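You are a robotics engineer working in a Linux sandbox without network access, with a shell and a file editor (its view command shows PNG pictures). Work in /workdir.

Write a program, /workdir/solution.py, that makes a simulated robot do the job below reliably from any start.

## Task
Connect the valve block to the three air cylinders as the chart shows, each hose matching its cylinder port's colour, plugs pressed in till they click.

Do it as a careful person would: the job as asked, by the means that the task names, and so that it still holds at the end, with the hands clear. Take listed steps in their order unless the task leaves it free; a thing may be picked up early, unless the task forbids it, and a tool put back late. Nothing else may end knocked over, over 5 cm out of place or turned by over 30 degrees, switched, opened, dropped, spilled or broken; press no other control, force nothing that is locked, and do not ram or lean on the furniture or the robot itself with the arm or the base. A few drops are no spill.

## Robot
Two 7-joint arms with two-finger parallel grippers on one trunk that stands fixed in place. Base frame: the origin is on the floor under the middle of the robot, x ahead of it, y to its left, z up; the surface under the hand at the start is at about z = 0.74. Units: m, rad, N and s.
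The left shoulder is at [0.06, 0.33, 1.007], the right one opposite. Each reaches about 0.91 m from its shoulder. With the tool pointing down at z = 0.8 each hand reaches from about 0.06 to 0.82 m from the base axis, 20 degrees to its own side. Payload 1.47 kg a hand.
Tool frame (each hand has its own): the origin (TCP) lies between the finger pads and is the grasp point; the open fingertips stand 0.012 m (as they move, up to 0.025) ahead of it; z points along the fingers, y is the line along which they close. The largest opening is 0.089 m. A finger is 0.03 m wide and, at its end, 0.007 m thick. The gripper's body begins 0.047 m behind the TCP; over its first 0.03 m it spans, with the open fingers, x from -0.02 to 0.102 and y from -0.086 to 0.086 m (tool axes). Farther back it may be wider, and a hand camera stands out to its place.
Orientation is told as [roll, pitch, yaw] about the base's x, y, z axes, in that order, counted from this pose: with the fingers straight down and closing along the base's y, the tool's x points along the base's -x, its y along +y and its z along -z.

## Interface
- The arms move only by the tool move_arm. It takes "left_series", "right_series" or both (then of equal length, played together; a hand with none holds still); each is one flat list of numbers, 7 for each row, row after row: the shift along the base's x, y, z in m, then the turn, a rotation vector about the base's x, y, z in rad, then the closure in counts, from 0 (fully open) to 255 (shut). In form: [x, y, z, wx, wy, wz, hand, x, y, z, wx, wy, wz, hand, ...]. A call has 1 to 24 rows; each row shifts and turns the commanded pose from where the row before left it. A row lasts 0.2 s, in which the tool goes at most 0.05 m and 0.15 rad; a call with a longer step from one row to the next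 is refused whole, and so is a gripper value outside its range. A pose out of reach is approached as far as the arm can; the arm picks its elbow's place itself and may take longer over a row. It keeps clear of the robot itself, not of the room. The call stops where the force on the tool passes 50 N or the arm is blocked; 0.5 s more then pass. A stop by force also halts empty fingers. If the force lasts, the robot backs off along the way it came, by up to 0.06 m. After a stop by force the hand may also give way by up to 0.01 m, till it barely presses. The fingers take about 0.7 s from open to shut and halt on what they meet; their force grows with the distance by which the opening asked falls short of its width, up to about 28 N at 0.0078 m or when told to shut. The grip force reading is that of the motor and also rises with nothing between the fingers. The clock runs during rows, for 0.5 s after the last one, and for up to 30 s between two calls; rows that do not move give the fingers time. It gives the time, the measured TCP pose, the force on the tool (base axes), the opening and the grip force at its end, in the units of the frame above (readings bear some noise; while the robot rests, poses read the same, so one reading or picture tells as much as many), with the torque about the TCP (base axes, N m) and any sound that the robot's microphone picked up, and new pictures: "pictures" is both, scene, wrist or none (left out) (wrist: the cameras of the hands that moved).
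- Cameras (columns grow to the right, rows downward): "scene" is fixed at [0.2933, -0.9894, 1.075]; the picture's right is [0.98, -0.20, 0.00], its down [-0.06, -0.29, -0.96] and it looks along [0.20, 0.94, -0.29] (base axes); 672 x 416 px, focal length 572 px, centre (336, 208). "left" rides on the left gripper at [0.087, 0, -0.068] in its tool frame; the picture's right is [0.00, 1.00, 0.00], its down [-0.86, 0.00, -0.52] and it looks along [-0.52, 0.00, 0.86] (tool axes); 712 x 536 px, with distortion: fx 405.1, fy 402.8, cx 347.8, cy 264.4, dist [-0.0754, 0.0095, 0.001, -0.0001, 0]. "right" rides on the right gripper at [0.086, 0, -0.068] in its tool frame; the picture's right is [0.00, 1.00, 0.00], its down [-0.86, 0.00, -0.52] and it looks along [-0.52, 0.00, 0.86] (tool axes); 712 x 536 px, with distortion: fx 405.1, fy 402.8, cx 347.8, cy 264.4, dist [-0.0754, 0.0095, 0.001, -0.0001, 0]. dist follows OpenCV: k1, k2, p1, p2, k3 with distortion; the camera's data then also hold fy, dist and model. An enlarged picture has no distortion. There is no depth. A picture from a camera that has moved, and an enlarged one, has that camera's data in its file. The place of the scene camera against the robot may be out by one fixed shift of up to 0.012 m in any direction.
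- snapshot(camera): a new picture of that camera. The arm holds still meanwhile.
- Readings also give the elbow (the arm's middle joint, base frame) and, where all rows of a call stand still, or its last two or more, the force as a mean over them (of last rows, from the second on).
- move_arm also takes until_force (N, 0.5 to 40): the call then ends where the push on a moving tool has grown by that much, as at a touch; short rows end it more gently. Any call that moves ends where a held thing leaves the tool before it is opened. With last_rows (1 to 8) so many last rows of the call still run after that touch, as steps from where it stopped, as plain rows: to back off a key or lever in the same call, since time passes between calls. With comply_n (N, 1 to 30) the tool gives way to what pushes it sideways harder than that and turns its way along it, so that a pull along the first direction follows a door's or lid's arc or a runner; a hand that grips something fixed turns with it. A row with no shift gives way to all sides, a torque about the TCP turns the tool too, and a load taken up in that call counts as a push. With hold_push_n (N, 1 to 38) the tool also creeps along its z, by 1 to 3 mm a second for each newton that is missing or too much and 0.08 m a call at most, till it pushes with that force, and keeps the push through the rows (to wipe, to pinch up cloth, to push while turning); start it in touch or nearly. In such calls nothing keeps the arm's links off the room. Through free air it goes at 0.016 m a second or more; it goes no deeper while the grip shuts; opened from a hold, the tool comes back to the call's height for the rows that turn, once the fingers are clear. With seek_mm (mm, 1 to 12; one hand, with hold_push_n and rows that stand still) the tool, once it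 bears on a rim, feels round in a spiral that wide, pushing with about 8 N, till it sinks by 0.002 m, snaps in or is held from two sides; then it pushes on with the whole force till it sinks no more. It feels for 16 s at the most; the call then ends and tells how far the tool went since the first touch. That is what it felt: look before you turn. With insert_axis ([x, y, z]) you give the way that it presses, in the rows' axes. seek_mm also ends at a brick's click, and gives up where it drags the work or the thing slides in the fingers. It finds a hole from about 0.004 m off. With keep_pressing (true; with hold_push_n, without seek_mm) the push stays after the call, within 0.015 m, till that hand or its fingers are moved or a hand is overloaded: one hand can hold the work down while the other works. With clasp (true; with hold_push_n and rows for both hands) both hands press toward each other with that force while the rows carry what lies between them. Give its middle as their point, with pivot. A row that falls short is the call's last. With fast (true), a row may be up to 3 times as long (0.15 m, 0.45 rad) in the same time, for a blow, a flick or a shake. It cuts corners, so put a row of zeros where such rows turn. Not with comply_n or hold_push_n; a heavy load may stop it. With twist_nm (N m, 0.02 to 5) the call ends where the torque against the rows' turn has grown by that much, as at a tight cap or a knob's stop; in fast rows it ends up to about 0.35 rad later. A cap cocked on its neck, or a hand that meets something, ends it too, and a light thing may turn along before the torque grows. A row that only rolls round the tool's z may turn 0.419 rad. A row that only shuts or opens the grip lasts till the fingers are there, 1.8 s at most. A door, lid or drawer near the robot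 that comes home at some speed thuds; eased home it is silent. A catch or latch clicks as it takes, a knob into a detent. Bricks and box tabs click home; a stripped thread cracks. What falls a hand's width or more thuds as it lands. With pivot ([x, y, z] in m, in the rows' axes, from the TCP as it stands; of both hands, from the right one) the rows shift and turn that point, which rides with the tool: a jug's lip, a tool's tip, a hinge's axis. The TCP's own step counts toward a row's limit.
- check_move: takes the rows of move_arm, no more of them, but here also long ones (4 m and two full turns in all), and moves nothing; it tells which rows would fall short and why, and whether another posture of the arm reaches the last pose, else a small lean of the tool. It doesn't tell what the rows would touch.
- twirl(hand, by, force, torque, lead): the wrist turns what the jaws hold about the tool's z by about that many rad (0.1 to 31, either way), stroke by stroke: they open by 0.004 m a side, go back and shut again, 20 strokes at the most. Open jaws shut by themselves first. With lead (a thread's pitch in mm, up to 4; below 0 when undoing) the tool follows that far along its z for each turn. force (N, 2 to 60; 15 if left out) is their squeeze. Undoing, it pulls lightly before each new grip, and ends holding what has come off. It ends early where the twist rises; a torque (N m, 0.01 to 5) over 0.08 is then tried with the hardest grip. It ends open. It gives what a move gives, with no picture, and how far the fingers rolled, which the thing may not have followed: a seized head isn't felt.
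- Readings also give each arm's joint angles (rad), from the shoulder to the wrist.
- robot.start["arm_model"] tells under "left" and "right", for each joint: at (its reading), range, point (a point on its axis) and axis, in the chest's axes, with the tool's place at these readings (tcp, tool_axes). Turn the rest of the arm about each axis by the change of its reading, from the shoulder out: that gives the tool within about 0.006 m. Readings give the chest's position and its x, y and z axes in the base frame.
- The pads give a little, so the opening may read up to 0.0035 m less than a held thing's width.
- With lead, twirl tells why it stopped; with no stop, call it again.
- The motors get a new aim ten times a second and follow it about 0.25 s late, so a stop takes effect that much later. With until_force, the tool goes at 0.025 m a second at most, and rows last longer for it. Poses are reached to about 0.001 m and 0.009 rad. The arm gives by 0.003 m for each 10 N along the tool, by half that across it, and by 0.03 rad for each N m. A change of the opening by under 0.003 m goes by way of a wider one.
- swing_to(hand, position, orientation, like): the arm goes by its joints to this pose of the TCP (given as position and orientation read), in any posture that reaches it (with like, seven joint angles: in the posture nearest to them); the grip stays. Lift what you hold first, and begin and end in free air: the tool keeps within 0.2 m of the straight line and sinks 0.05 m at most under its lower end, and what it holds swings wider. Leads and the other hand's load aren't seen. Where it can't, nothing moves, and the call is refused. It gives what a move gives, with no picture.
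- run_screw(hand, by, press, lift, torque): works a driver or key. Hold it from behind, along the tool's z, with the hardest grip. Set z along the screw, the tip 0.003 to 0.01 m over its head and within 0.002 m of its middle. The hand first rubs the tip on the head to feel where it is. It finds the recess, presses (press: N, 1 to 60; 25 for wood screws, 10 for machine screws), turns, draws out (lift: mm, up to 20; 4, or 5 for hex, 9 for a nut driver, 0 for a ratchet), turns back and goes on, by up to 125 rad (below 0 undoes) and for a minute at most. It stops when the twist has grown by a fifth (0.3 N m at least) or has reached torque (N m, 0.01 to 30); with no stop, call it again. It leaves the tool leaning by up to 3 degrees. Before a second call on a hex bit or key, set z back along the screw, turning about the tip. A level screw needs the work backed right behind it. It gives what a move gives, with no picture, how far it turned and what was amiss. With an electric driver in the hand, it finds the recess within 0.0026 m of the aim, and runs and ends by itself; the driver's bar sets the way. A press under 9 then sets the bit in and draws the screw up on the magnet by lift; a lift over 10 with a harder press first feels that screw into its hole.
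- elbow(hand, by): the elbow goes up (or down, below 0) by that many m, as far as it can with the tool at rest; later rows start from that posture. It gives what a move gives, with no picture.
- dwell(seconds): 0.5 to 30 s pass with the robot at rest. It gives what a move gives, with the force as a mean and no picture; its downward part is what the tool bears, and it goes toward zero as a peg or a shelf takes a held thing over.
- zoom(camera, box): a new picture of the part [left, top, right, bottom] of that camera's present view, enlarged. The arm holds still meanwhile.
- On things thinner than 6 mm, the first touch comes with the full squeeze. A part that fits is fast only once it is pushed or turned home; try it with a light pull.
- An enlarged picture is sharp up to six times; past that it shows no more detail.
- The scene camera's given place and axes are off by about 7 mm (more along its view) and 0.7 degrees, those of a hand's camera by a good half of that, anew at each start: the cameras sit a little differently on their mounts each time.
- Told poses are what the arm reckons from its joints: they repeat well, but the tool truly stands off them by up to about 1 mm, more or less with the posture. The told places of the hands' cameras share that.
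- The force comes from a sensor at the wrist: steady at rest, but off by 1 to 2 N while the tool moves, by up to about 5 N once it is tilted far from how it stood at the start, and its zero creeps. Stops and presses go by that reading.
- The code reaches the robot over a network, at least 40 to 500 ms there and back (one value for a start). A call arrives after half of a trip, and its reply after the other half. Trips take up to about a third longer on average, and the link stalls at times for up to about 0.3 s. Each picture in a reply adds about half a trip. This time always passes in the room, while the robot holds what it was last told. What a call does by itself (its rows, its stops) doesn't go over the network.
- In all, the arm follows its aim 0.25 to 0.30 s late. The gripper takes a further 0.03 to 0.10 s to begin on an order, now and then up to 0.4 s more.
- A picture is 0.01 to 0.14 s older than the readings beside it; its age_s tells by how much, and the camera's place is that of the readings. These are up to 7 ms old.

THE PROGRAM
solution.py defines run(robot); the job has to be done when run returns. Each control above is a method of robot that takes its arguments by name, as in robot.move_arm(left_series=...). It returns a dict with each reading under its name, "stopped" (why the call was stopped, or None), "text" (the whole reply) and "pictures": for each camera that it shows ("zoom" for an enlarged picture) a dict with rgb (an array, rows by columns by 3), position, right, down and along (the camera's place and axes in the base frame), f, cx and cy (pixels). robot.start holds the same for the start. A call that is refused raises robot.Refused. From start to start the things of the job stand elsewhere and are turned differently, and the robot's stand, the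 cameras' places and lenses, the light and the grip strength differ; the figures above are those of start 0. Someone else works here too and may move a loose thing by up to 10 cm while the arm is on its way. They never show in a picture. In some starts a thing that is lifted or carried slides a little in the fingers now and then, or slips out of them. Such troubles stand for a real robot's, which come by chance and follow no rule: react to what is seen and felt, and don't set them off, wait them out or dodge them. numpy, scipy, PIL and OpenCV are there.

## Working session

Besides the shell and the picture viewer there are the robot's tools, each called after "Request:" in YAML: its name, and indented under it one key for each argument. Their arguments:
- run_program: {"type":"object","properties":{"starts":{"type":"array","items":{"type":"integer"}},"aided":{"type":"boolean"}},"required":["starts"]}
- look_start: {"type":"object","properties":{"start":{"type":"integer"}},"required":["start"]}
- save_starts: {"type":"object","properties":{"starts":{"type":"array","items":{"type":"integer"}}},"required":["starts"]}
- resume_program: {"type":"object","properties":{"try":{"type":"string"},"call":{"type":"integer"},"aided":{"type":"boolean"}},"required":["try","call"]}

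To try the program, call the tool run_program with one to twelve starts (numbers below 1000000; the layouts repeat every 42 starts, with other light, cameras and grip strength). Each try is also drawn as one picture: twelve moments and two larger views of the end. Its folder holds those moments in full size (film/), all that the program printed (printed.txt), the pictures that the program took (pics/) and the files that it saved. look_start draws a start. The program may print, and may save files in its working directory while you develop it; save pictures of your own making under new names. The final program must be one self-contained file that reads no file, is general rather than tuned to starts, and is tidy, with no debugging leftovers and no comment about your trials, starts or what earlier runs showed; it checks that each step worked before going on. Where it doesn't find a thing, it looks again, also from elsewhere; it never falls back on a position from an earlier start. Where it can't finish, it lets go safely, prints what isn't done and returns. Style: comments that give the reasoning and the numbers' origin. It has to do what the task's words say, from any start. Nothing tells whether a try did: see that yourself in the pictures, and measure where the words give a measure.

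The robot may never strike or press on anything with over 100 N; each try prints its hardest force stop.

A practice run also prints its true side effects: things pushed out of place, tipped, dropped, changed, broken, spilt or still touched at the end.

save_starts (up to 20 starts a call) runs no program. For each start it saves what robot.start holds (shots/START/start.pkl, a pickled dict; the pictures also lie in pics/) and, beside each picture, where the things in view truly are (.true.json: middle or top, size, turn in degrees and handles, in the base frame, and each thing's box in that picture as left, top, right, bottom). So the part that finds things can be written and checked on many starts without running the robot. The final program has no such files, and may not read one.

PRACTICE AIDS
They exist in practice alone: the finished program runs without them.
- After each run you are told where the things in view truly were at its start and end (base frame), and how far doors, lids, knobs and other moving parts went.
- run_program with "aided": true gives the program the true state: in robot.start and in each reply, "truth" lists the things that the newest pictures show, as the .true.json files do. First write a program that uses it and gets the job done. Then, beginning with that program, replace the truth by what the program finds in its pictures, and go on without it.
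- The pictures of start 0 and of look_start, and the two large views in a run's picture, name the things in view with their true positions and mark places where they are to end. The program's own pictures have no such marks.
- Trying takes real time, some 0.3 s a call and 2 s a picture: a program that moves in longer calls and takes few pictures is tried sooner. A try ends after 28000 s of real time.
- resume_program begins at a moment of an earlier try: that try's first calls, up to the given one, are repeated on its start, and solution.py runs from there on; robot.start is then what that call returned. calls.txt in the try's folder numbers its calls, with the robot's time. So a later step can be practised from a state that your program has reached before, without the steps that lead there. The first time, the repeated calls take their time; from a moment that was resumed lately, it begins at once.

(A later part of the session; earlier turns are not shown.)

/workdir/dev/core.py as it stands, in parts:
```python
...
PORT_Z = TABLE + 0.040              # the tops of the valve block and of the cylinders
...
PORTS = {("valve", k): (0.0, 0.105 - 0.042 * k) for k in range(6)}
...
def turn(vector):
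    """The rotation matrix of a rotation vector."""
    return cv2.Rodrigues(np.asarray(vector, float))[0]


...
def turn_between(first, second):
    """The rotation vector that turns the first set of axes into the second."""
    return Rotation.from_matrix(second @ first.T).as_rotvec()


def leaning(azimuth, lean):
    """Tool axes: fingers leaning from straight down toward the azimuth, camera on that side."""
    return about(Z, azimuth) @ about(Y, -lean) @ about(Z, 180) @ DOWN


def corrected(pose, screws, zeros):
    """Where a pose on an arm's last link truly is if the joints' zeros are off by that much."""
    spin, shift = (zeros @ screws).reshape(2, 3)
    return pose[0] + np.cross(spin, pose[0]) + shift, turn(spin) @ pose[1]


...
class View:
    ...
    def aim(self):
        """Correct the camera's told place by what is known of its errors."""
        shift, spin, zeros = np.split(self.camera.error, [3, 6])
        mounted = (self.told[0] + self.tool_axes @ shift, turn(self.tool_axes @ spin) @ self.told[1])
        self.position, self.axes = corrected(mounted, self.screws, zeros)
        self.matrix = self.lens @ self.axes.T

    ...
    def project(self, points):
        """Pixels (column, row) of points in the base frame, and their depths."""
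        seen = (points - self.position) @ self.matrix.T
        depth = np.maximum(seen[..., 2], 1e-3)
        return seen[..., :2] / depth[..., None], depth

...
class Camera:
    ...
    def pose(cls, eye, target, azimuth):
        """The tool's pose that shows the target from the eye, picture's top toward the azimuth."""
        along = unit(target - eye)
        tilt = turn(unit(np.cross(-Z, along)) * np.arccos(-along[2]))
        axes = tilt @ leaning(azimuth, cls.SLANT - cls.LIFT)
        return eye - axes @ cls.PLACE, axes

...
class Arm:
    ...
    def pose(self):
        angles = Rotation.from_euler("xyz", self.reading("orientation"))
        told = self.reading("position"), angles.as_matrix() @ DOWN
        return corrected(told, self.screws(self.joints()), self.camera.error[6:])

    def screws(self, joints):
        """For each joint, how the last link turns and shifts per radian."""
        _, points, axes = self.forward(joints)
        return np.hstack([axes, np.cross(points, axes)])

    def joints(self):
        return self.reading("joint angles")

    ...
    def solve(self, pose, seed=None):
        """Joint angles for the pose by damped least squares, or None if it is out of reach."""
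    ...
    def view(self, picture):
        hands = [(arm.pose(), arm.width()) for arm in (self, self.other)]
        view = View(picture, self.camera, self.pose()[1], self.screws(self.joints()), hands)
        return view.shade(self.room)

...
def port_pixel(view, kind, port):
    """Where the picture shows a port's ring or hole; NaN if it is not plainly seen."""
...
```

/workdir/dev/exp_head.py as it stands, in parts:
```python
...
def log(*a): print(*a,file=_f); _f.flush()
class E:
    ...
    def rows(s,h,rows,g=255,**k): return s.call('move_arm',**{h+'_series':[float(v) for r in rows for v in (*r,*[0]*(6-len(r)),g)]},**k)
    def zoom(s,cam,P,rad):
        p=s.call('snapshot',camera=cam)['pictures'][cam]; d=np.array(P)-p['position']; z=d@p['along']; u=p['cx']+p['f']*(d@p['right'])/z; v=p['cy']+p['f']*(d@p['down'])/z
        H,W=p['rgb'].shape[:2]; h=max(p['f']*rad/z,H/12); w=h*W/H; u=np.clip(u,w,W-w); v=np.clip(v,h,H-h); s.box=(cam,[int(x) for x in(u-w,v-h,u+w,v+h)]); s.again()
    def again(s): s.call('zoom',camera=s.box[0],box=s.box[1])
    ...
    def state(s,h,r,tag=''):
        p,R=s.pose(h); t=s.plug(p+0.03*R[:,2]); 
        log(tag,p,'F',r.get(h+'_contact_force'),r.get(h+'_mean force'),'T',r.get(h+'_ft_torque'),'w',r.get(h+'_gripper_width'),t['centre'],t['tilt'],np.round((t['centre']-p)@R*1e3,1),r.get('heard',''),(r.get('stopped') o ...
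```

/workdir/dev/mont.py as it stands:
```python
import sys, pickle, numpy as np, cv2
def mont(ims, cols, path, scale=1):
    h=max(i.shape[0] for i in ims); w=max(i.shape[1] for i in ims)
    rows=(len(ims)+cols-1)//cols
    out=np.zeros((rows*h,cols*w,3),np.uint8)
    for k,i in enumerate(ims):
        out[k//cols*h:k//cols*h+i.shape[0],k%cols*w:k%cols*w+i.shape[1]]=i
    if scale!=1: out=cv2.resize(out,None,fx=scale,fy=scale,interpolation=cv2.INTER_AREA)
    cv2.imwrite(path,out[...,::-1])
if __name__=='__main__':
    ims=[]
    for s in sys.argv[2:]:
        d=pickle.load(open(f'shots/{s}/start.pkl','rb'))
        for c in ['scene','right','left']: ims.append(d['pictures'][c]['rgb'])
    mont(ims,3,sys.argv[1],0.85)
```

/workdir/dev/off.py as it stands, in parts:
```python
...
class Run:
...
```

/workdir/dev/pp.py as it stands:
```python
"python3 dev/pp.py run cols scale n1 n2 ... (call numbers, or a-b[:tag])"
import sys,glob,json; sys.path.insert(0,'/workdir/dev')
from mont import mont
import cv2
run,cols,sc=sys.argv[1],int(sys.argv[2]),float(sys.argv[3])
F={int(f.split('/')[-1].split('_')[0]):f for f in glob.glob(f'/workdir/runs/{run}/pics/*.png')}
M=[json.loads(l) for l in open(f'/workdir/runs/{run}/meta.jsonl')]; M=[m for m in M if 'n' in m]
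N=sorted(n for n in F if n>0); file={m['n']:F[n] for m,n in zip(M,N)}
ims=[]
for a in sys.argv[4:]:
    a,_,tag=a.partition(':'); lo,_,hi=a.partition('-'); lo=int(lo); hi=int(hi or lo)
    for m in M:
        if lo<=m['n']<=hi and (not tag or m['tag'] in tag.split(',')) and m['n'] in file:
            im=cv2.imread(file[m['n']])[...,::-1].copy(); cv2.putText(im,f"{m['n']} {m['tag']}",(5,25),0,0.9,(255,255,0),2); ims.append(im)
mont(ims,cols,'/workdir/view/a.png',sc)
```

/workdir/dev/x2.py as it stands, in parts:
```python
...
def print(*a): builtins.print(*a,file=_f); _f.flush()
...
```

```bash
cd /workdir/dev; cat > t16.py <<'E'
from off import *
for run in sys.argv[1:]:
    r=Run(run); print(run)
    for m,n in zip(r.M,r.M[1:]):
        if m['tag']=='measure' and n['tag']=='scene' and n['n']-m['n']==3:
            a=r.arm[m['camera']].other; r.link.readings.update(m['r']); p0=a.pose(); q0=a.joints(); r.link.readings.update(n['r']); p1=a.pose()
            print('  ',m['n'],a.name,'turn(tool axes)',np.round(np.degrees(turn_between(p0[1],p1[1])@p0[1]),1),'shift',np.round((p1[0]-p0[0])*1e3,1),'q6 %.1f'%q0[5],'F',np.round(np.array(n['r'][a.name+'_mean force'])-m['r'][a.name+'_contact_force'],1),'dt %.1f'%(n['r']['t']-m['r']['t']))
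E
python3 t16.py 017_start0 017_start9 017_start15
cat > t17.py <<'E'
from off import *
import core
for run in sys.argv[1:]:
    r=Run(run); views=[r.view(m['n']) for m in r.M if m['tag']=='survey'][2:]
    cal=[c for c in r.all if 'cal' in c][-1]['cal']; place=np.array(cal[0])
    cams=[r.arm['left'].camera,r.arm['right'].camera]
    ports=np.array(list(r.room.ports.values()))
    pix=np.array([[port_pixel(v,k[0],p) for k,p in zip(PORTS,ports)] for v in views]); seen=np.isfinite(pix[...,0])
    isv=np.array([k[0]=='valve' for k in PORTS])
    L=[v.lens.copy() for v in views]
    def fit(js,freez,freef):
        exp=[0.004]*3+[0.007]*3+[js]*7
        def mis(x):
            for c,e in zip(cams,x[7:].reshape(2,-1)): c.error=e.copy()
            for v,l in zip(views,L):
                v.lens=l.copy(); k=1+x[5+cams.index(v.camera)]; v.lens[0,0]*=k; v.lens[1,1]*=k; v.aim()
            A=turn(x[2]*Z); P=np.array([np.append(x[:2],PORT_Z)+A@(*xy,0) for xy in PORTS.values()]); P[:,2]+=np.where(isv,x[3],x[4])
            e=(np.array([v.project(P)[0] for v in views])[seen]-pix[seen])/0.3
            return np.concatenate([e.ravel(),(x[7:].reshape(2,-1)/exp).ravel(),x[3:5]/freez,x[5:7]/freef])
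        x=least_squares(mis,np.concatenate([place,np.zeros(4),cal[1],cal[2]]),loss='soft_l1',f_scale=2,x_scale=0.001)
        x=x.x; e=mis(x)
        sh=[]
        for h in('left','right'):
            a=r.arm[h]; pose=(r.room.ports['red',1]+0.05*Z,leaning(-a.side*20,56)); q=a.solve(pose); sh.append((corrected(pose,a.screws(q),a.camera.error[6:])[0]-pose[0])*1e3)
        print('  js',js,'rms px %.2f'%(0.3*np.sqrt(np.mean(e[:2*seen.sum()]**2))),'z',np.round(x[3:5]*1e3,1),'f%',np.round(x[5:7]*100,2),'tool',*np.round(sh,1),'R',np.round(x[26:]*1e3,1))
    print(run,len(views),seen.sum())
    fit(0.0015,1e-6,1e-6); fit(0.0015,0.01,1e-6); fit(0.0015,0.01,0.01); fit(0.0007,0.01,1e-6)
E
python3 t17.py 017_start0 017_start3 017_start5 017_start9 017_start15 017_start21
```

```text
017_start0
   78 right turn(tool axes) [-1.4 11.   0.2] shift [ -2.1   1.2 -38.7] q6 -0.8 F [-0.3 -0.8 10. ] dt 7.3
   155 right turn(tool axes) [-0.4  4.9 -0.1] shift [ -0.6  -0.4 -37.8] q6 -0.7 F [-1.3 -1.1  7.9] dt 6.5
   174 left turn(tool axes) [ 0.9  5.9 -0.3] shift [ -1.1  -1.4 -35.9] q6 0.8 F [-1.2  1.2  7.5] dt 6.1
   206 left turn(tool axes) [ 1.   6.4 -0.3] shift [ -1.5  -1.4 -37.1] q6 -0.6 F [-1.5  0.9  7.9] dt 7.6
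   239 right turn(tool axes) [-0.7 12.  -0.3] shift [ -2.5   0.3 -38.7] q6 -1.0 F [-0.9 -1.2  9.3] dt 8.5
   272 right turn(tool axes) [ 1.1  3.5 -0.1] shift [  1.7  -0.6 -35.9] q6 0.9 F [-0.8 -1.3  7.4] dt 6.4
   307 left turn(tool axes) [ 0.8  7.9 -0.9] shift [ -1.6  -1.  -38.9] q6 -1.0 F [-0.9  0.4  8.1] dt 7.4
   341 left turn(tool axes) [-0.4  3.4  0.9] shift [ -0.1   1.  -37.1] q6 0.7 F [-1.2  1.2  7. ] dt 6.9
   386 right turn(tool axes) [ 0.8  6.5 -0.9] shift [ -0.   -2.5 -36.2] q6 0.8 F [-1.1 -0.7  7.4] dt 7.5
   436 right turn(tool axes) [-0.6  4.9  0.3] shift [ -1.4   1.3 -37.4] q6 0.8 F [-1.4 -0.8  7.4] dt 7.4
   466 left turn(tool axes) [-1.   9.   0.1] shift [  0.2  -0.  -38.1] q6 0.7 F [-1.8  0.6 10. ] dt 7.5
   497 left turn(tool axes) [ 0.7  3.8 -0.1] shift [ -2.7  -1.2 -37.3] q6 0.7 F [-1.4  1.4  8.7] dt 6.9
017_start9
   80 right turn(tool axes) [-1.5 11.4  0.5] shift [ -2.5  -0.3 -42.9] q6 -0.9 F [-1.3 -1.2  9.9] dt 6.8
   172 right turn(tool axes) [ 0.3 10.5  0.1] shift [ -1.5  -2.1 -40. ] q6 -0.2 F [-1.8 -1.  10. ] dt 7.1
   192 left turn(tool axes) [1.6 9.8 0.2] shift [ -0.5  -0.7 -39.2] q6 0.9 F [-1.4  1.   9.7] dt 7.0
   275 left turn(tool axes) [-0.3  6.8  0.4] shift [ -0.8   0.3 -40.9] q6 -0.7 F [-1.2  0.6 10.6] dt 7.3
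   308 right turn(tool axes) [-0.8  8.6  0.2] shift [ -1.6  -0.1 -39. ] q6 -0.8 F [-1.1 -0.9  9.2] dt 6.1
   342 right turn(tool axes) [ 1.   3.8 -0.4] shift [ -0.4  -0.6 -36.2] q6 1.1 F [-0.4 -1.4  7. ] dt 6.6
   380 left turn(tool axes) [ 0.3 10.7 -0.3] shift [ -1.5   0.1 -39.3] q6 -0.9 F [-0.6  0.7  8.7] dt 7.8
   412 left turn(tool axes) [-1.1  5.5  0.9] shift [  0.6   3.  -37.1] q6 1.0 F [-1.4 -0.   7.1] dt 6.4
   444 right turn(tool axes) [ 0.3  0.9 -0.4] shift [ -0.5  -1.1 -37.1] q6 0.7 F [-0.6  0.1  7.6] dt 19.2
   547 right turn(tool axes) [-0.4  7.   0.6] shift [ -1.9   0.2 -37.7] q6 0.7 F [-0.6 -0.6  8.4] dt 7.0
   657 left turn(tool axes) [-0.5  9.1  0.6] shift [ -0.6   0.1 -39. ] q6 0.7 F [-1.1  0.7  9.6] dt 6.9
   690 left turn(tool axes) [ 1.2  9.8 -0.1] shift [  0.6  -0.2 -38.4] q6 -1.0 F [-0.7  0.7  9. ] dt 6.1
017_start15
   87 right turn(tool axes) [-1.3  4.8  1.6] shift [  0.4  -0.2 -36.4] q6 -0.7 F [-0.1  0.7  7.4] dt 16.5
   294 right turn(tool axes) [ 0.5 10.7 -0.2] shift [ -1.4   0.4 -41. ] q6 -0.3 F [-1.  -0.8  9.7] dt 6.4
   313 left turn(tool axes) [ 0.3  4.5 -0.6] shift [ -0.4  -1.4 -37. ] q6 1.0 F [-0.9  0.7  7. ] dt 5.9
   369 left turn(tool axes) [ 0.4 13.3 -0.5] shift [ -3.4   1.1 -42.5] q6 -0.4 F [-0.1  0.2  9.4] dt 8.7
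   543 right turn(tool axes) [-0.5 10.7 -0.1] shift [ -2.9   0.7 -41.3] q6 -0.8 F [-1.1 -0.7  9.2] dt 6.4
   574 right turn(tool axes) [ 0.5  7.4 -0.7] shift [ -0.5  -1.5 -41.8] q6 1.1 F [-0.5 -0.7  8.4] dt 6.8
   606 left turn(tool axes) [ 0.1 11.  -0.8] shift [ -2.   -0.7 -39.8] q6 -0.8 F [-1.4  0.5  9.2] dt 7.3
017_start0 16 157
  js 0.0015 rms px 0.25 z [ 0. -0.] f% [0. 0.] tool [-0.  -0.6 -0.1] [-0.2 -0.3 -1.3] R [ 1.3  2.5 -1.6 -0.3 -0.  -0.3 -0.1]
  js 0.0015 rms px 0.13 z [1.3 0.8] f% [0. 0.] tool [-0.1 -0.9  0.6] [-0.3 -0.3 -0.4] R [ 0.5 -0.2 -0.7  1.4 -0.3 -0.  -0.1]
  js 0.0015 rms px 0.13 z [1.2 0.7] f% [0.13 0.17] tool [-0.1 -0.9  0.5] [-0.3 -0.4 -0.4] R [ 0.3 -0.2 -0.6  1.3 -0.3 -0.  -0.1]
  js 0.0007 rms px 0.13 z [1.2 0.7] f% [0. 0.] tool [-0.1 -0.8  0.5] [-0.3 -0.3 -0.5] R [ 0.4  0.  -0.5  1.1 -0.3  0.  -0. ]
017_start3 16 143
  js 0.0015 rms px 0.33 z [ 0. -0.] f% [-0. -0.] tool [-0.3  0.1 -1. ] [-1.8  1.2 -3.7] R [ 2.8  4.1 -0.1  1.   0.4  0.5 -0. ]
  js 0.0015 rms px 0.24 z [1.9 1.6] f% [ 0. -0.] tool [-0.2 -0.1  1. ] [-1.5  1.2 -1.6] R [2.3 0.4 0.3 2.2 0.4 0.9 0.1]
  js 0.0015 rms px 0.24 z [1.9 1.6] f% [ 0.07 -0.17] tool [-0.2 -0.2  1. ] [-1.5  1.2 -1.7] R [2.4 0.5 0.2 2.2 0.4 0.9 0.1]
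  js 0.0007 rms px 0.24 z [1.7 1.3] f% [ 0. -0.] tool [-0.2 -0.1  0.7] [-1.5  1.2 -1.9] R [2.2 0.9 0.3 2.  0.4 0.8 0. ]
017_start5 16 148
  js 0.0015 rms px 0.27 z [ 0. -0.] f% [ 0. -0.] tool [-0.7 -1.1 -1.4] [ 0.5 -1.1 -3. ] R [-2.1  6.1  0.8 -2.6  0.2 -1.2 -0.2]
  js 0.0015 rms px 0.15 z [2.  1.7] f% [-0. -0.] tool [-0.7 -1.3  0.5] [ 0.4 -0.9 -0.7] R [-1.9  1.3  0.9 -0.3 -0.1 -0.7 -0.1]
  js 0.0015 rms px 0.15 z [2.  1.7] f% [-0.08 -0.15] tool [-0.7 -1.3  0.6] [ 0.4 -0.8 -0.7] R [-1.7  1.3  0.7 -0.3 -0.1 -0.8 -0.1]
  js 0.0007 rms px 0.16 z [2.  1.7] f% [-0. -0.] tool [-0.6 -1.1  0.4] [ 0.4 -0.8 -0.6] R [-1.5  1.2  0.5 -0.3 -0.1 -0.9 -0. ]
017_start9 16 152
  js 0.0015 rms px 0.25 z [ 0. -0.] f% [-0. -0.] tool [ 0.7  1.7 -0.5] [ 0.3 -0.3 -0.9] R [-1.   2.7  0.7 -1.8  0.6 -1.6 -0.6]
  js 0.0015 rms px 0.18 z [1.3 1. ] f% [-0. -0.] tool [0.7 1.5 0.7] [ 0.5 -0.4  0.2] R [-1.6  0.5  1.2 -1.   0.5 -1.2 -0.4]
  js 0.0015 rms px 0.17 z [1.4 1.1] f% [-0.29 -0.13] tool [0.7 1.5 0.9] [ 0.5 -0.3  0.3] R [-1.5  0.3  1.1 -0.9  0.6 -1.2 -0.4]
  js 0.0007 rms px 0.18 z [1.2 0.9] f% [-0. -0.] tool [0.6 1.3 0.6] [ 0.4 -0.5  0.1] R [-1.4  0.6  0.9 -0.7  0.5 -1.1 -0.1]
017_start15 16 150
  js 0.0015 rms px 0.33 z [ 0. -0.] f% [-0. -0.] tool [ 0.2 -0.1 -1.7] [-0.2  0.5 -2.7] R [ 0.7  5.9 -0.2 -3.1 -0.6 -0.9 -0. ]
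  js 0.0015 rms px 0.16 z [2.4 1.9] f% [0. 0.] tool [ 0.4 -0.1  0.7] [ 0.   0.6 -0.1] R [ 0.5  1.3  0.1 -1.6 -0.6 -0.4  0.1]
  js 0.0015 rms px 0.16 z [2.4 1.9] f% [0.1  0.11] tool [ 0.4 -0.1  0.7] [ 0.   0.6 -0.1] R [ 0.4  1.3  0.1 -1.6 -0.6 -0.4  0.1]
  js 0.0007 rms px 0.16 z [2.6 2. ] f% [0. 0.] tool [ 0.4 -0.1  0.9] [0.  0.6 0.1] R [ 0.4  0.9  0.1 -1.3 -0.7 -0.5  0. ]
017_start21 16 142
  js 0.0015 rms px 0.30 z [ 0. -0.] f% [0. 0.] tool [-0.6 -1.1 -1.1] [ 0.2 -1.4 -3.7] R [-1.6  6.7 -0.4 -3.1  0.1  1.3  0.3]
  js 0.0015 rms px 0.23 z [2.1 1.9] f% [0. 0.] tool [-0.2 -0.8  0.9] [ 0.4 -1.4 -1. ] R [-1.5  1.5 -0.5 -1.1  0.2  1.7  0.3]
  js 0.0015 rms px 0.23 z [2.1 1.9] f% [0.25 0.03] tool [-0.2 -0.8  0.9] [ 0.4 -1.4 -1. ] R [-1.6  1.5 -0.4 -1.1  0.2  1.7  0.3]
  js 0.0007 rms px 0.24 z [2.2 2. ] f% [0. 0.] tool [-0.1 -0.7  0.9] [ 0.3 -1.2 -0.8] R [-1.4  1.  -0.3 -0.6  0.2  1.5  0.1]
```

```bash
cd /workdir/dev; cat exp_head.py > ../solution.py; cat >> ../solution.py <<'E'
def run(robot):
    e=E(robot); h='right'; e.zoom('left',(0.75,0.14,0.80),0.04)
    def st(r,tag): e.state(h,r,tag); log('    ori',r[h+'_orientation'],r['t'],[l for l in r['text'].split('\n') if 'went' in l])
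    st(e.rows(h,[(0,0,0)]*3),'start'); p0,R0=e.pose(h)
    def back():
        e.rows(h,[(0,0,0.004)]*6); p,R=e.pose(h); w=Rotation.from_matrix(R0@R.T).as_rotvec(); st(e.rows(h,[(*(p0-p)/3,*w/3)]*3+[(0,0,0)]*2),'back')
    try:
        r=e.rows(h,[(0,0,0)]*3,hold_push_n=18,seek_mm=3,insert_axis=[0,0,-1],pivot=list(np.array([0.751,0.141,0.782])-p0)); e.again(); st(r,'seek+pivot'); back()
    except robot.Refused as x: log(x)
    r=e.rows(h,[(0,0,-0.002)]*24,until_force=15); e.again(); st(r,'plain'); back()
    r=e.rows(h,[(0,0,-0.002)]*24,until_force=15,comply_n=2); e.again(); st(r,'comply'); back()
E
```

```text
(no output)
```

Request:
resume_program:
  try: "017_start9"
  call: 136
  aided: true

```text
start 9: the program ran to its end; ended at 305 s after 15 calls; force stops 0; side effects: air hose red0 b is still touched; picture: runs/020_start9/film.png
truly, at the start (base frame, m): blue air hose middle [0.809, 0.292, 0.743]; blue hose plug middle [0.684, 0.265, 0.747], turned -67.0 degrees; blue hose plug middle [0.702, 0.222, 0.747], turned -67.0 degrees; red air hose middle [0.768, -0.178, 0.744]; red hose plug middle [0.645, -0.133, 0.747], turned -101.0 degrees; red hose plug middle [0.643, -0.179, 0.747], turned -101.0 degrees; blue air hose middle [0.622, 0.269, 0.743]; blue hose plug middle [0.525, 0.286, 0.747], turned -124.0 degrees; blue hose plug middle [0.499, 0.247, 0.747], turned -124.0 degrees; blue air hose middle [0.715, 0.47, 0.743]; blue hose plug middle [0.588, 0.451, 0.747], turned -71.0 degrees; blue hose plug middle [0.603, 0.407, 0.747], turned -71.0 degrees; red air hose middle [0.772, -0.239, 0.744]; red hose plug middle [0.649, -0.235, 0.747], turned -81.0 degrees; red hose plug middle [0.647, -0.279, 0.747], turned -82.0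 degrees; red air hose middle [0.636, -0.294, 0.743]
truly, at the end (base frame, m): blue air hose middle [0.809, 0.292, 0.743]; blue hose plug middle [0.684, 0.265, 0.747], turned -67.0 degrees; blue hose plug middle [0.702, 0.222, 0.747], turned -67.0 degrees; red air hose middle [0.675, 0.151, 0.905]; red hose plug middle [0.578, 0.108, 0.787], turned -81.0 degrees; red hose plug middle [0.746, 0.137, 0.807], turned -19.0 degrees; blue air hose middle [0.622, 0.269, 0.743]; blue hose plug middle [0.525, 0.286, 0.747], turned -124.0 degrees; blue hose plug middle [0.499, 0.247, 0.747], turned -124.0 degrees; blue air hose middle [0.715, 0.47, 0.743]; blue hose plug middle [0.588, 0.451, 0.747], turned -71.0 degrees; blue hose plug middle [0.603, 0.407, 0.747], turned -71.0 degrees; red air hose middle [0.667, -0.165, 0.745]; red hose plug middle [0.566, -0.215, 0.747], turned -58.0 degrees; red hose plug middle [0.533, -0.171, 0.747], turned -89.0 degrees; red air hose middle [0.636, -0.294, 0.743]
```

```bash
cd /workdir; cat runs/020_start9/log.txt | cut -c1-250
```

```text
start [0.7327 0.1277 0.8251] F [-0.4, -2.7, 1.0] [-0.3, -2.73, 0.96] T [0.13, 0.08, 0.19] w 0.014 [0.751, 0.141, 0.803] 0 [-5.8  1.5 31.1]  
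    ori [0.009, 0.981, -2.436] 281.9 []
seek+pivot [0.7335 0.1282 0.8119] F [-0.5, -2.5, 1.0] [-1.91, -3.28, 7.6] T [0.18, 0.0, 0.21] w 0.014 [0.751, 0.141, 0.791] 4 [-6.4  1.4 29.4]  ): it sank and bears again, or is held from two sides; the commanded pos
    ori [0.012, 1.017, -2.431] 285.7 ['the right tool went since the first touch: [0.0005, 0.0006, -0.0095]']
back [0.7327 0.1273 0.8255] F [-0.4, -2.4, 0.8] [-0.35, -2.36, 0.81] T [0.12, 0.06, 0.18] w 0.014 [0.749, 0.139, 0.804] 5 [-6.7  1.4 28.6]  
    ori [0.014, 0.979, -2.429] 289.8 []
plain [0.7365 0.1309 0.8196] F [-0.2, -1.9, 1.8] None T [0.11, 0.05, 0.18] w 0.0135 [0.752, 0.141, 0.8] 14 [-7.   2.  25.9]  d): the force on the tool changed by as much as was asked; the commanded
    ori [0.021, 1.016, -2.424] 293.4 []
back [0.7335 0.1279 0.8254] F [-0.4, -2.9, 0.9] [-0.32, -2.46, 0.73] T [0.15, 0.08, 0.22] w 0.0135 [0.748, 0.138, 0.805] 16 [-7.3  1.4 26. ]  
    ori [0.016, 0.984, -2.43] 297.5 []
comply [0.7371 0.1303 0.8189] F [-0.2, -2.4, 1.7] None T [0.09, 0.08, 0.18] w 0.0135 [0.75, 0.14, 0.8] 23 [-7.4  0.7 23.7]  d): the force on the tool changed by as much as was asked; the commanded
    ori [0.017, 1.009, -2.428] 300.9 []
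back [0.7333 0.1275 0.8254] F [-0.3, -2.8, 0.7] [-0.37, -2.66, 0.77] T [0.15, 0.06, 0.21] w 0.0135 [0.746, 0.137, 0.806] 24 [-7.3  0.8 24. ]  
    ori [0.004, 0.981, -2.44] 305.1 []
```

```bash
cd /workdir/dev; cat exp_head.py > ../solution.py; cat >> ../solution.py <<'E'
def run(robot):
    e=E(robot); h='right'; e.zoom('left',(0.75,0.14,0.80),0.04)
    def st(r,tag): e.state(h,r,tag); log('    ori',r[h+'_orientation'],r['t'])
    r=e.rows(h,[(0,0,0)]*3); st(r,'start'); p0,R0=e.pose(h); F0=np.array(r[h+'_mean force']); F=0*F0
    for k in range(20):
        r=e.rows(h,[(*(0.0006*F[:2]),-0.003)]); F=np.array(r[h+'_contact_force'])-F0; st(r,k)
        if r.get('heard') or F[2]>22: break
    e.again()
    for k in range(3):
        r=e.rows(h,[(0,0,0)]*3); st(r,'rest')
E
```

```text
(no output)
```

Request:
resume_program:
  try: "017_start9"
  call: 136
  aided: true

```text
start 9: the program ran to its end; ended at 296 s after 17 calls; force stops 0; side effects: air hose red0 b is still touched; air hose red0 is still touched; picture: runs/021_start9/film.png
truly, at the start (base frame, m): blue air hose middle [0.809, 0.292, 0.743]; blue hose plug middle [0.684, 0.265, 0.747], turned -67.0 degrees; blue hose plug middle [0.702, 0.222, 0.747], turned -67.0 degrees; red air hose middle [0.768, -0.178, 0.744]; red hose plug middle [0.645, -0.133, 0.747], turned -101.0 degrees; red hose plug middle [0.643, -0.179, 0.747], turned -101.0 degrees; blue air hose middle [0.622, 0.269, 0.743]; blue hose plug middle [0.525, 0.286, 0.747], turned -124.0 degrees; blue hose plug middle [0.499, 0.247, 0.747], turned -124.0 degrees; blue air hose middle [0.715, 0.47, 0.743]; blue hose plug middle [0.588, 0.451, 0.747], turned -71.0 degrees; blue hose plug middle [0.603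, 0.407, 0.747], turned -71.0 degrees; red air hose middle [0.772, -0.239, 0.744]; red hose plug middle [0.649, -0.235, 0.747], turned -81.0 degrees; red hose plug middle [0.647, -0.279, 0.747], turned -82.0 degrees; red air hose middle [0.636, -0.294, 0.743]
truly, at the end (base frame, m): blue air hose middle [0.809, 0.292, 0.743]; blue hose plug middle [0.684, 0.265, 0.747], turned -67.0 degrees; blue hose plug middle [0.702, 0.222, 0.747], turned -67.0 degrees; red air hose middle [0.673, 0.129, 0.904]; red hose plug middle [0.578, 0.108, 0.787], turned -81.0 degrees; red hose plug middle [0.75, 0.14, 0.787], turned -20.0 degrees; blue air hose middle [0.622, 0.269, 0.743]; blue hose plug middle [0.525, 0.286, 0.747], turned -124.0 degrees; blue hose plug middle [0.499, 0.247, 0.747], turned -124.0 degrees; blue air hose middle [0.715, 0.47, 0.743]; blue hose plug middle [0.588, 0.451, 0.747], turned -71.0 degrees; blue hose plug middle [0.603, 0.407, 0.747], turned -71.0 degrees; red air hose middle [0.667, -0.165, 0.745]; red hose plug middle [0.566, -0.215, 0.747], turned -58.0 degrees; red hose plug middle [0.533, -0.171, 0.747], turned -89.0 degrees; red air hose middle [0.636, -0.294, 0.743]
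```

```bash
cd /workdir; cat runs/021_start9/log.txt | cut -c1-250
```

```text
start [0.7327 0.1277 0.8251] F [-0.4, -2.7, 1.0] [-0.3, -2.73, 0.96] T [0.13, 0.08, 0.19] w 0.014 [0.751, 0.141, 0.803] 0 [-5.8  1.5 31.1]  
    ori [0.009, 0.981, -2.436] 281.9
0 [0.7332 0.1277 0.823 ] F [-0.5, -2.6, 0.9] None T [0.13, 0.05, 0.18] w 0.014 [0.751, 0.141, 0.801] 0 [-6.   1.2 30.7]  
    ori [0.009, 0.981, -2.435] 282.8
1 [0.733  0.1278 0.8215] F [-2.1, -3.6, 3.5] None T [0.15, 0.01, 0.16] w 0.014 [0.751, 0.141, 0.8] 0 [-5.5  1.4 30.5]  
    ori [0.009, 0.982, -2.435] 283.8
2 [0.7323 0.1268 0.821 ] F [-2.3, -3.3, 5.1] None T [0.12, 0.0, 0.11] w 0.014 [0.75, 0.14, 0.799] 0 [-6.2  1.1 30.5]  
    ori [0.01, 0.988, -2.435] 284.7
3 [0.7315 0.1266 0.8178] F [1.0, -2.3, 5.1] None T [0.19, -0.09, 0.16] w 0.014 [0.75, 0.14, 0.796] 1 [-5.8  1.5 31. ]  
    ori [0.012, 0.991, -2.433] 285.6
4 [0.7316 0.1268 0.8147] F [-1.3, -3.4, 6.1] None T [0.14, -0.02, 0.14] w 0.014 [0.75, 0.14, 0.793] 1 [-5.7  1.6 30.8]  
    ori [0.012, 0.988, -2.433] 286.6
5 [0.732  0.1268 0.8143] F [-1.2, -2.7, 7.6] None T [0.19, -0.05, 0.15] w 0.014 [0.75, 0.14, 0.793] 0 [-5.7  1.3 30.3]  
    ori [0.012, 0.993, -2.433] 287.6
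6 [0.7318 0.1268 0.8134] F [-1.5, -3.7, 9.8] None T [0.18, -0.08, 0.13] w 0.014 [0.75, 0.14, 0.792] 0 [-5.8  1.4 30.5]  
    ori [0.014, 0.998, -2.433] 288.5
7 [0.7317 0.1267 0.8129] F [-0.8, -3.1, 11.0] None T [0.23, -0.11, 0.17] w 0.014 [0.75, 0.14, 0.792] 0 [-5.5  1.4 30.3]  
    ori [0.012, 1.004, -2.433] 289.5
8 [0.7318 0.1268 0.812 ] F [-1.3, -3.5, 12.8] None T [0.25, -0.12, 0.18] w 0.014 [0.75, 0.14, 0.791] 0 [-5.7  1.4 30.2]  
    ori [0.014, 1.005, -2.431] 290.4
9 [0.7314 0.1265 0.8081] F [0.6, -2.2, 11.9] None T [0.27, -0.14, 0.17] w 0.014 [0.75, 0.14, 0.787] 1 [-5.6  1.5 30.7] snap 
    ori [0.012, 1.007, -2.433] 291.4
rest [0.7314 0.1265 0.8081] F [0.6, -2.4, 12.1] [0.49, -2.39, 12.06] T [0.25, -0.1, 0.18] w 0.014 [0.75, 0.14, 0.787] 1 [-5.5  1.5 30.7]  
    ori [0.012, 1.005, -2.433] 293.1
rest [0.7314 0.1265 0.8081] F [0.5, -2.3, 12.0] [0.53, -2.32, 12.03] T [0.25, -0.11, 0.16] w 0.014 [0.75, 0.14, 0.787] 1 [-5.5  1.5 30.7]  
    ori [0.012, 1.005, -2.433] 294.5
rest [0.7314 0.1265 0.8081] F [0.6, -2.4, 12.1] [0.57, -2.34, 12.01] T [0.25, -0.1, 0.18] w 0.014 [0.75, 0.14, 0.787] 1 [-5.5  1.5 30.7]  
    ori [0.012, 1.005, -2.433] 295.8
```

```bash
cd /workdir; python3 dev/pp.py 017_start0 4 0.55 80-565:scene; cp view/a.png view/b.png; python3 dev/pp.py 017_start9 4 0.55 300-765:scene
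```

```text
(no output)
```

View /workdir/view/b.png

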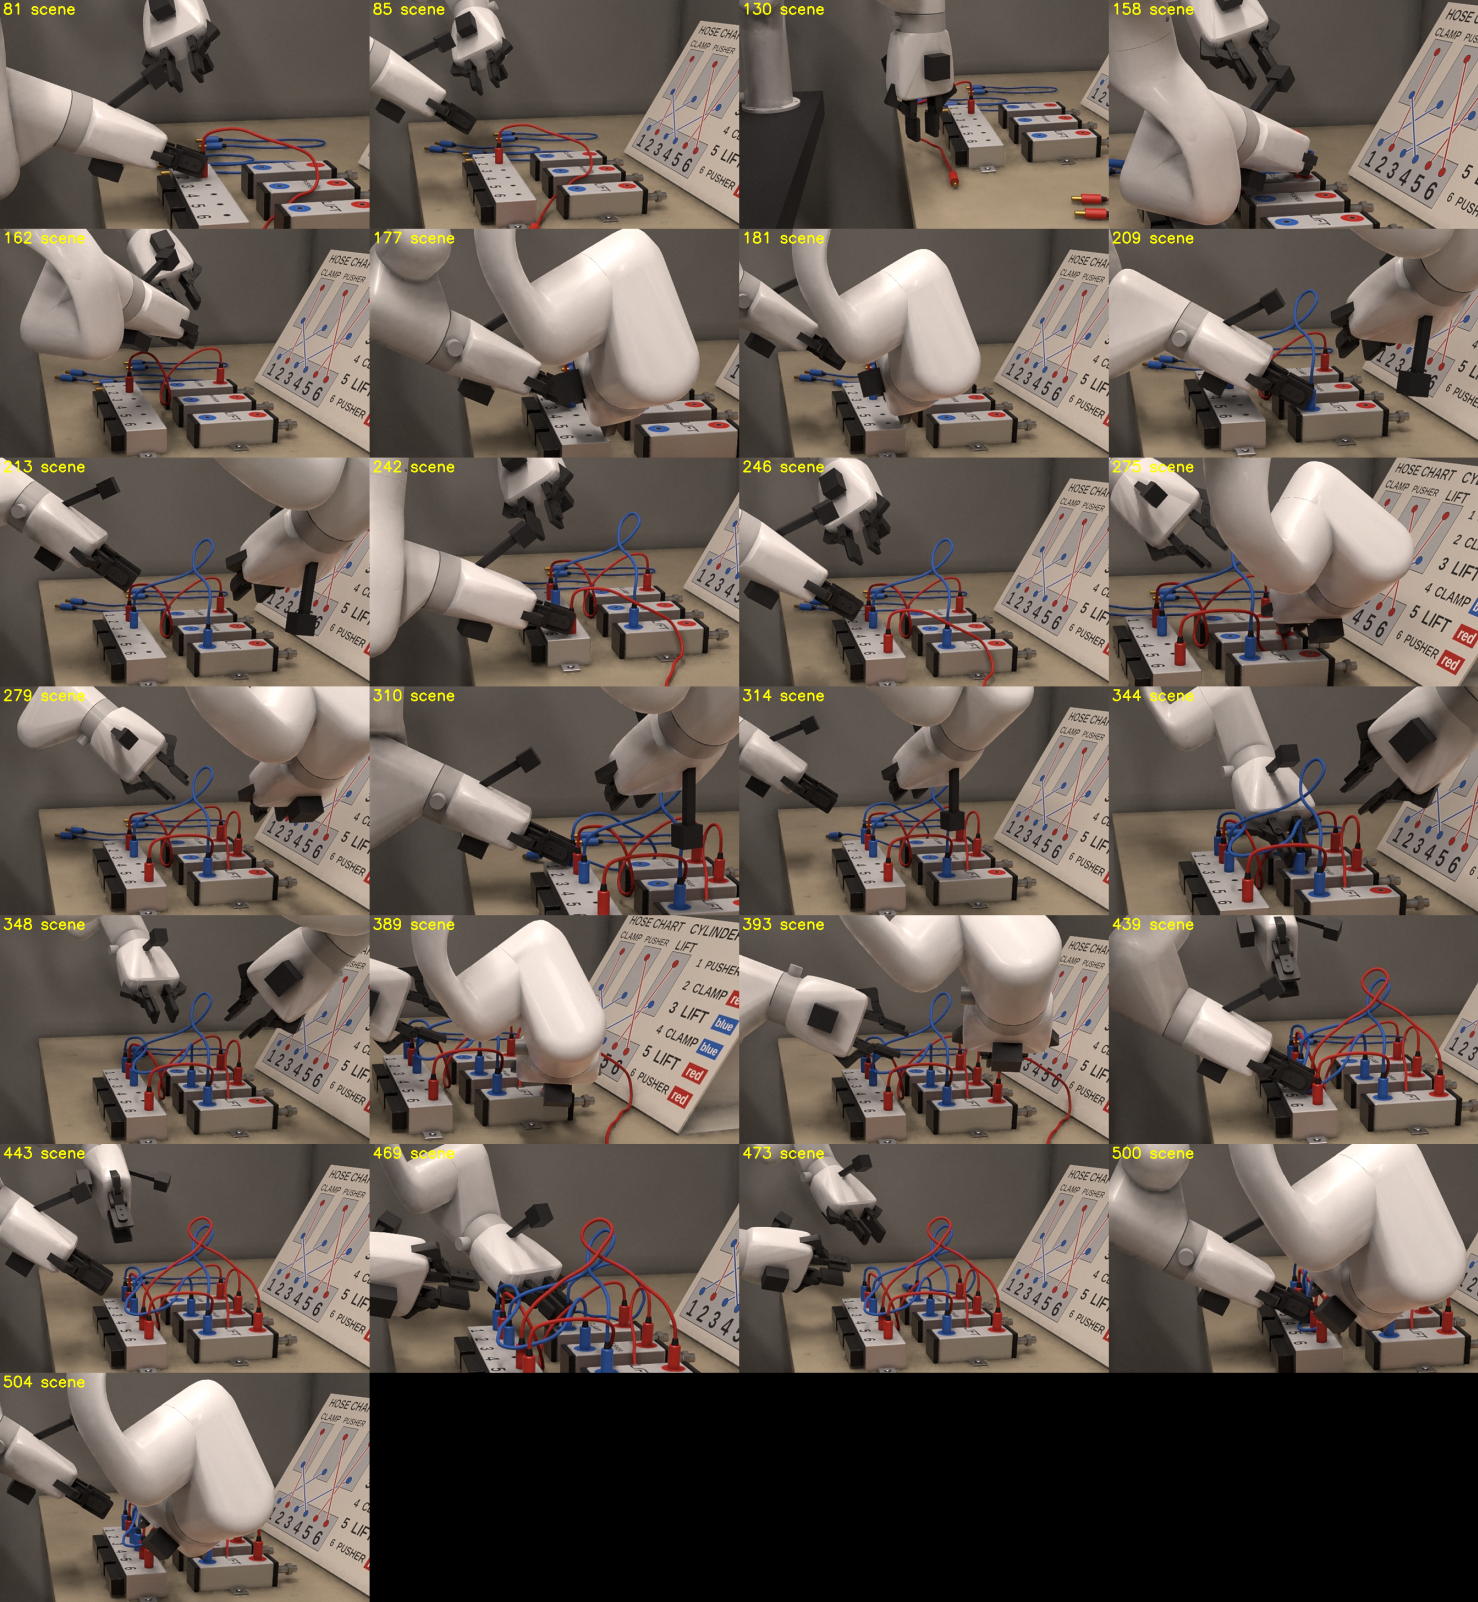

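```bash
cd /workdir; for s in 0 3 5 9 15 21; do echo == $s; grep -A5 " shift (" runs/017_start$s/log.txt | grep -e "shift (" -e "shut w" -e TROUBLE -e laid -e STOP| sed 's/  */ /g' | cut -c1-110 | awk '/shift/{printf "\n"} {printf "%s | ",$0}' | grep shut | sed -e 's/stopped[^|]*//g' | cut -c1-220; done; python3 dev/pp.py 017_start0 2 0.6 99-130:shift; cp view/a.png view/b.png;  python3 dev/pp.py 017_start21 4 0.5 290-500:shift,measure
```

```text
== 0
 98 199.5 shift ('red', '< [ 0.486 -0.174 0.747] [-0.46 -0.89 -0. ] 0.88>', 0.03) |  103 217.9 shut w 0.0012 F [ 0.3 -0.3 -0.3] |  104 226.9 TROUBLE the hose slipped out of the fingers | 
 117 247.2 shift ('red', '< [ 0.532 -0.065 0.756] [-0.63 -0.6 -0.49] 0.77>', 0.03) |  123 268.1 shut w 0.004 F [ 0.4 -0.2 -0.1] |  129 288.3 laid [ 0.368 -0.1186 0.8192] | 
== 3
 536 1087.0 shift ('blue', '< [ 0.657 -0.035 0.769] [-0.23 0.02 -0.97] 1.15>', 0.03) |  543 1109.4 shut w 0.0039 F [-1. -0.3 0.8] |  546 1117.5 TROUBLE the left arm was |  547 1119.9 STOP move_arm | 
 572 1167.7 shift ('blue', None, 0.08) |  579 1190.1 shut w 0.0 F [-0.3 -0.9 0.5] |  580 1195.4 TROUBLE the hose slipped out of the fingers | 
== 5
 389 869.4 shift ('blue', '< [0.58 0.383 0.747] [-0.28 0.96 0. ] 0.97>', 0.03) |  394 888.9 shut w 0.0 F [ 0.1 -0.3 0. ] |  395 892.9 TROUBLE the hose slipped out of the fingers | 
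 431 962.7 shift ('blue', '< [0.588 0.357 0.747] [-0.13 0.99 -0. ] 0.70>', 0.2) |  438 987.9 shut w 0.0 F [-1.5 -0.2 0.5] |  439 997.4 TROUBLE the hose slipped out of the fingers | 
== 9
 101 185.4 shift ('red', '< [ 0.687 -0.189 0.75 ] [-0.11 -0.97 -0.23] 0.55>', 0.2) |  106 202.1 shut w 0.0031 F [-0.5 -0.8 0.2] |  111 229.5 laid [ 0.7213 -0.1739 0.8202] | 
 465 994.9 shift ('red', '< [ 0.693 -0.176 0.747] [-0.64 -0.77 -0. ] 0.54>', 0.03) |  471 1016.5 shut w 0.0039 F [0.2 0.2 0.2] |  476 1030.3 laid [ 0.7512 -0.2312 0.8195] | 
 489 1050.2 shift ('red', '< [ 0.74 -0.251 0.747] [-0.23 -0.97 -0. ] 0.51>', 0.03) |  494 1070.1 shut w 0.0039 F [ 0.6 0.4 -0.2] |  499 1083.2 laid [ 0.6972 -0.2466 0.817 ] | 
 512 1101.0 shift ('red', '< [ 0.72 -0.228 0.747] [-0.4 -0.92 -0. ] 0.59>', 0.03) |  518 1120.9 shut w 0.0039 F [0.5 0.3 0.2] |  523 1134.0 laid [ 0.6045 -0.1992 0.8187] | 
 568 1222.2 shift ('blue', '< [0.709 0.225 0.747] [-0.92 -0.4 0. ] 0.75>', 0.03) |  575 1244.6 shut w 0.0039 F [ 0.6 0.3 -0.3] |  580 1258.1 laid [0.6539 0.3512 0.818 ] | 
== 15
 422 831.0 shift ('red', '< [ 0.635 -0.247 0.747] [-0.59 -0.81 -0. ] 0.52>', 0.2) |  427 850.1 shut w 0.0037 F [-0.2 0.3 0.3] |  428 854.2 TROUBLE there is no place to lay the hose down |  429 861.4 STOP move_arm | 
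 478 962.5 shift ('red', '< [ 0.654 -0.184 0.755] [-0.26 -0.87 -0.43] 0.50>', 0.2) |  484 986.6 shut w 0.0 F [0.2 0.1 0.3] |  485 991.4 TROUBLE the hose slipped out of the fingers | 
 506 1026.5 shift ('red', '< [ 0.654 -0.184 0.754] [-0.27 -0.87 -0.4 ] 0.57>', 0.2) |  512 1049.0 shut w 0.0037 F [-0.1 0.1 0.3] |  517 1077.1 laid [ 0.739 -0.5091 0.8178] | 
== 21
 126 289.6 shift ('blue', '< [0.65 0.059 0.747] [-1. -0.05 -0. ] 0.59>', 0.03) |  134 306.8 shut w 0.0032 F [-0.1 0.6 0.3] |  139 322.5 laid [0.5726 0.2886 0.8198] | 
 199 452.9 shift ('blue', '< [0.558 0.181 0.75 ] [-0.26 0.94 -0.21] 0.72>', 0.03) |  205 475.1 shut w 0.0036 F [0.5 1.4 0.7] |  210 491.2 laid [0.5778 0.1703 0.8178] | 
 320 764.4 shift ('red', '< [ 0.624 -0.209 0.763] [-0.65 -0.01 -0.76] 1.47>', 0.03) |  325 783.5 shut w 0.004 F [-0.3 0.2 0.4] |  327 791.8 STOP swing_to |  327 791.8 TROUBLE the right arm was | 
 356 868.2 shift ('red', None, 0.08) |  361 890.0 shut w 0.0036 F [-0.3 0.2 0.5] |  362 891.9 STOP move_arm |  363 894.9 STOP swing_to | 
 388 952.4 shift ('red', None, 0.08) |  393 975.5 shut w 0.0036 F [-0.4 -0.1 1.3] |  394 979.3 STOP move_arm |  395 982.6 TROUBLE the right arm was |  396 984.9 STOP move_arm | 
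 422 1052.5 shift ('red', '< [ 0.664 -0.239 0.765] [ 0.29 0.43 -0.85] 0.89>', 0.2) |  427 1077.7 shut w 0.0 F [-0.1 0.4 1. ] |  428 1083.5 TROUBLE the hose slipped out of the fingers | 
 453 1149.5 shift ('red', None, 0.08) |  459 1174.1 shut w 0.0 F [-0.2 0.5 0.7] |  460 1182.1 TROUBLE the hose slipped out of the fingers | 
 486 1247.2 shift ('red', None, 0.08) |  491 1269.8 shut w 0.0 F [-0.2 0.2 1. ] |  492 1277.9 TROUBLE the hose slipped out of the fingers | 
 519 1341.0 shift ('red', None, 0.08) |  524 1361.1 shut w 0.004 F [0.2 0.5 0.7] |  525 1363.1 STOP move_arm |  526 1366.4 STOP swing_to ['heard: pop'] [0.1, 0.6, 0.3] |  530 1378.3 laid [ 0.5394 -0.3782 0.8336] | 
 593 1540.3 shift ('red', '< [ 0.621 -0.222 0.75 ] [-0.68 0.68 -0.27] 0.95>', 0.03) |  598 1567.3 shut w 0.0024 F [ 0.1 -0.1 1.1] |  604 1586.6 laid [ 0.5797 -0.3899 0.8363] | 
 742 1961.2 shift ('red', None, 0.08) |  749 1988.8 shut w 0.0 F [0.2 0.9 1. ] |  750 1995.1 TROUBLE the hose slipped out of the fingers | 
```

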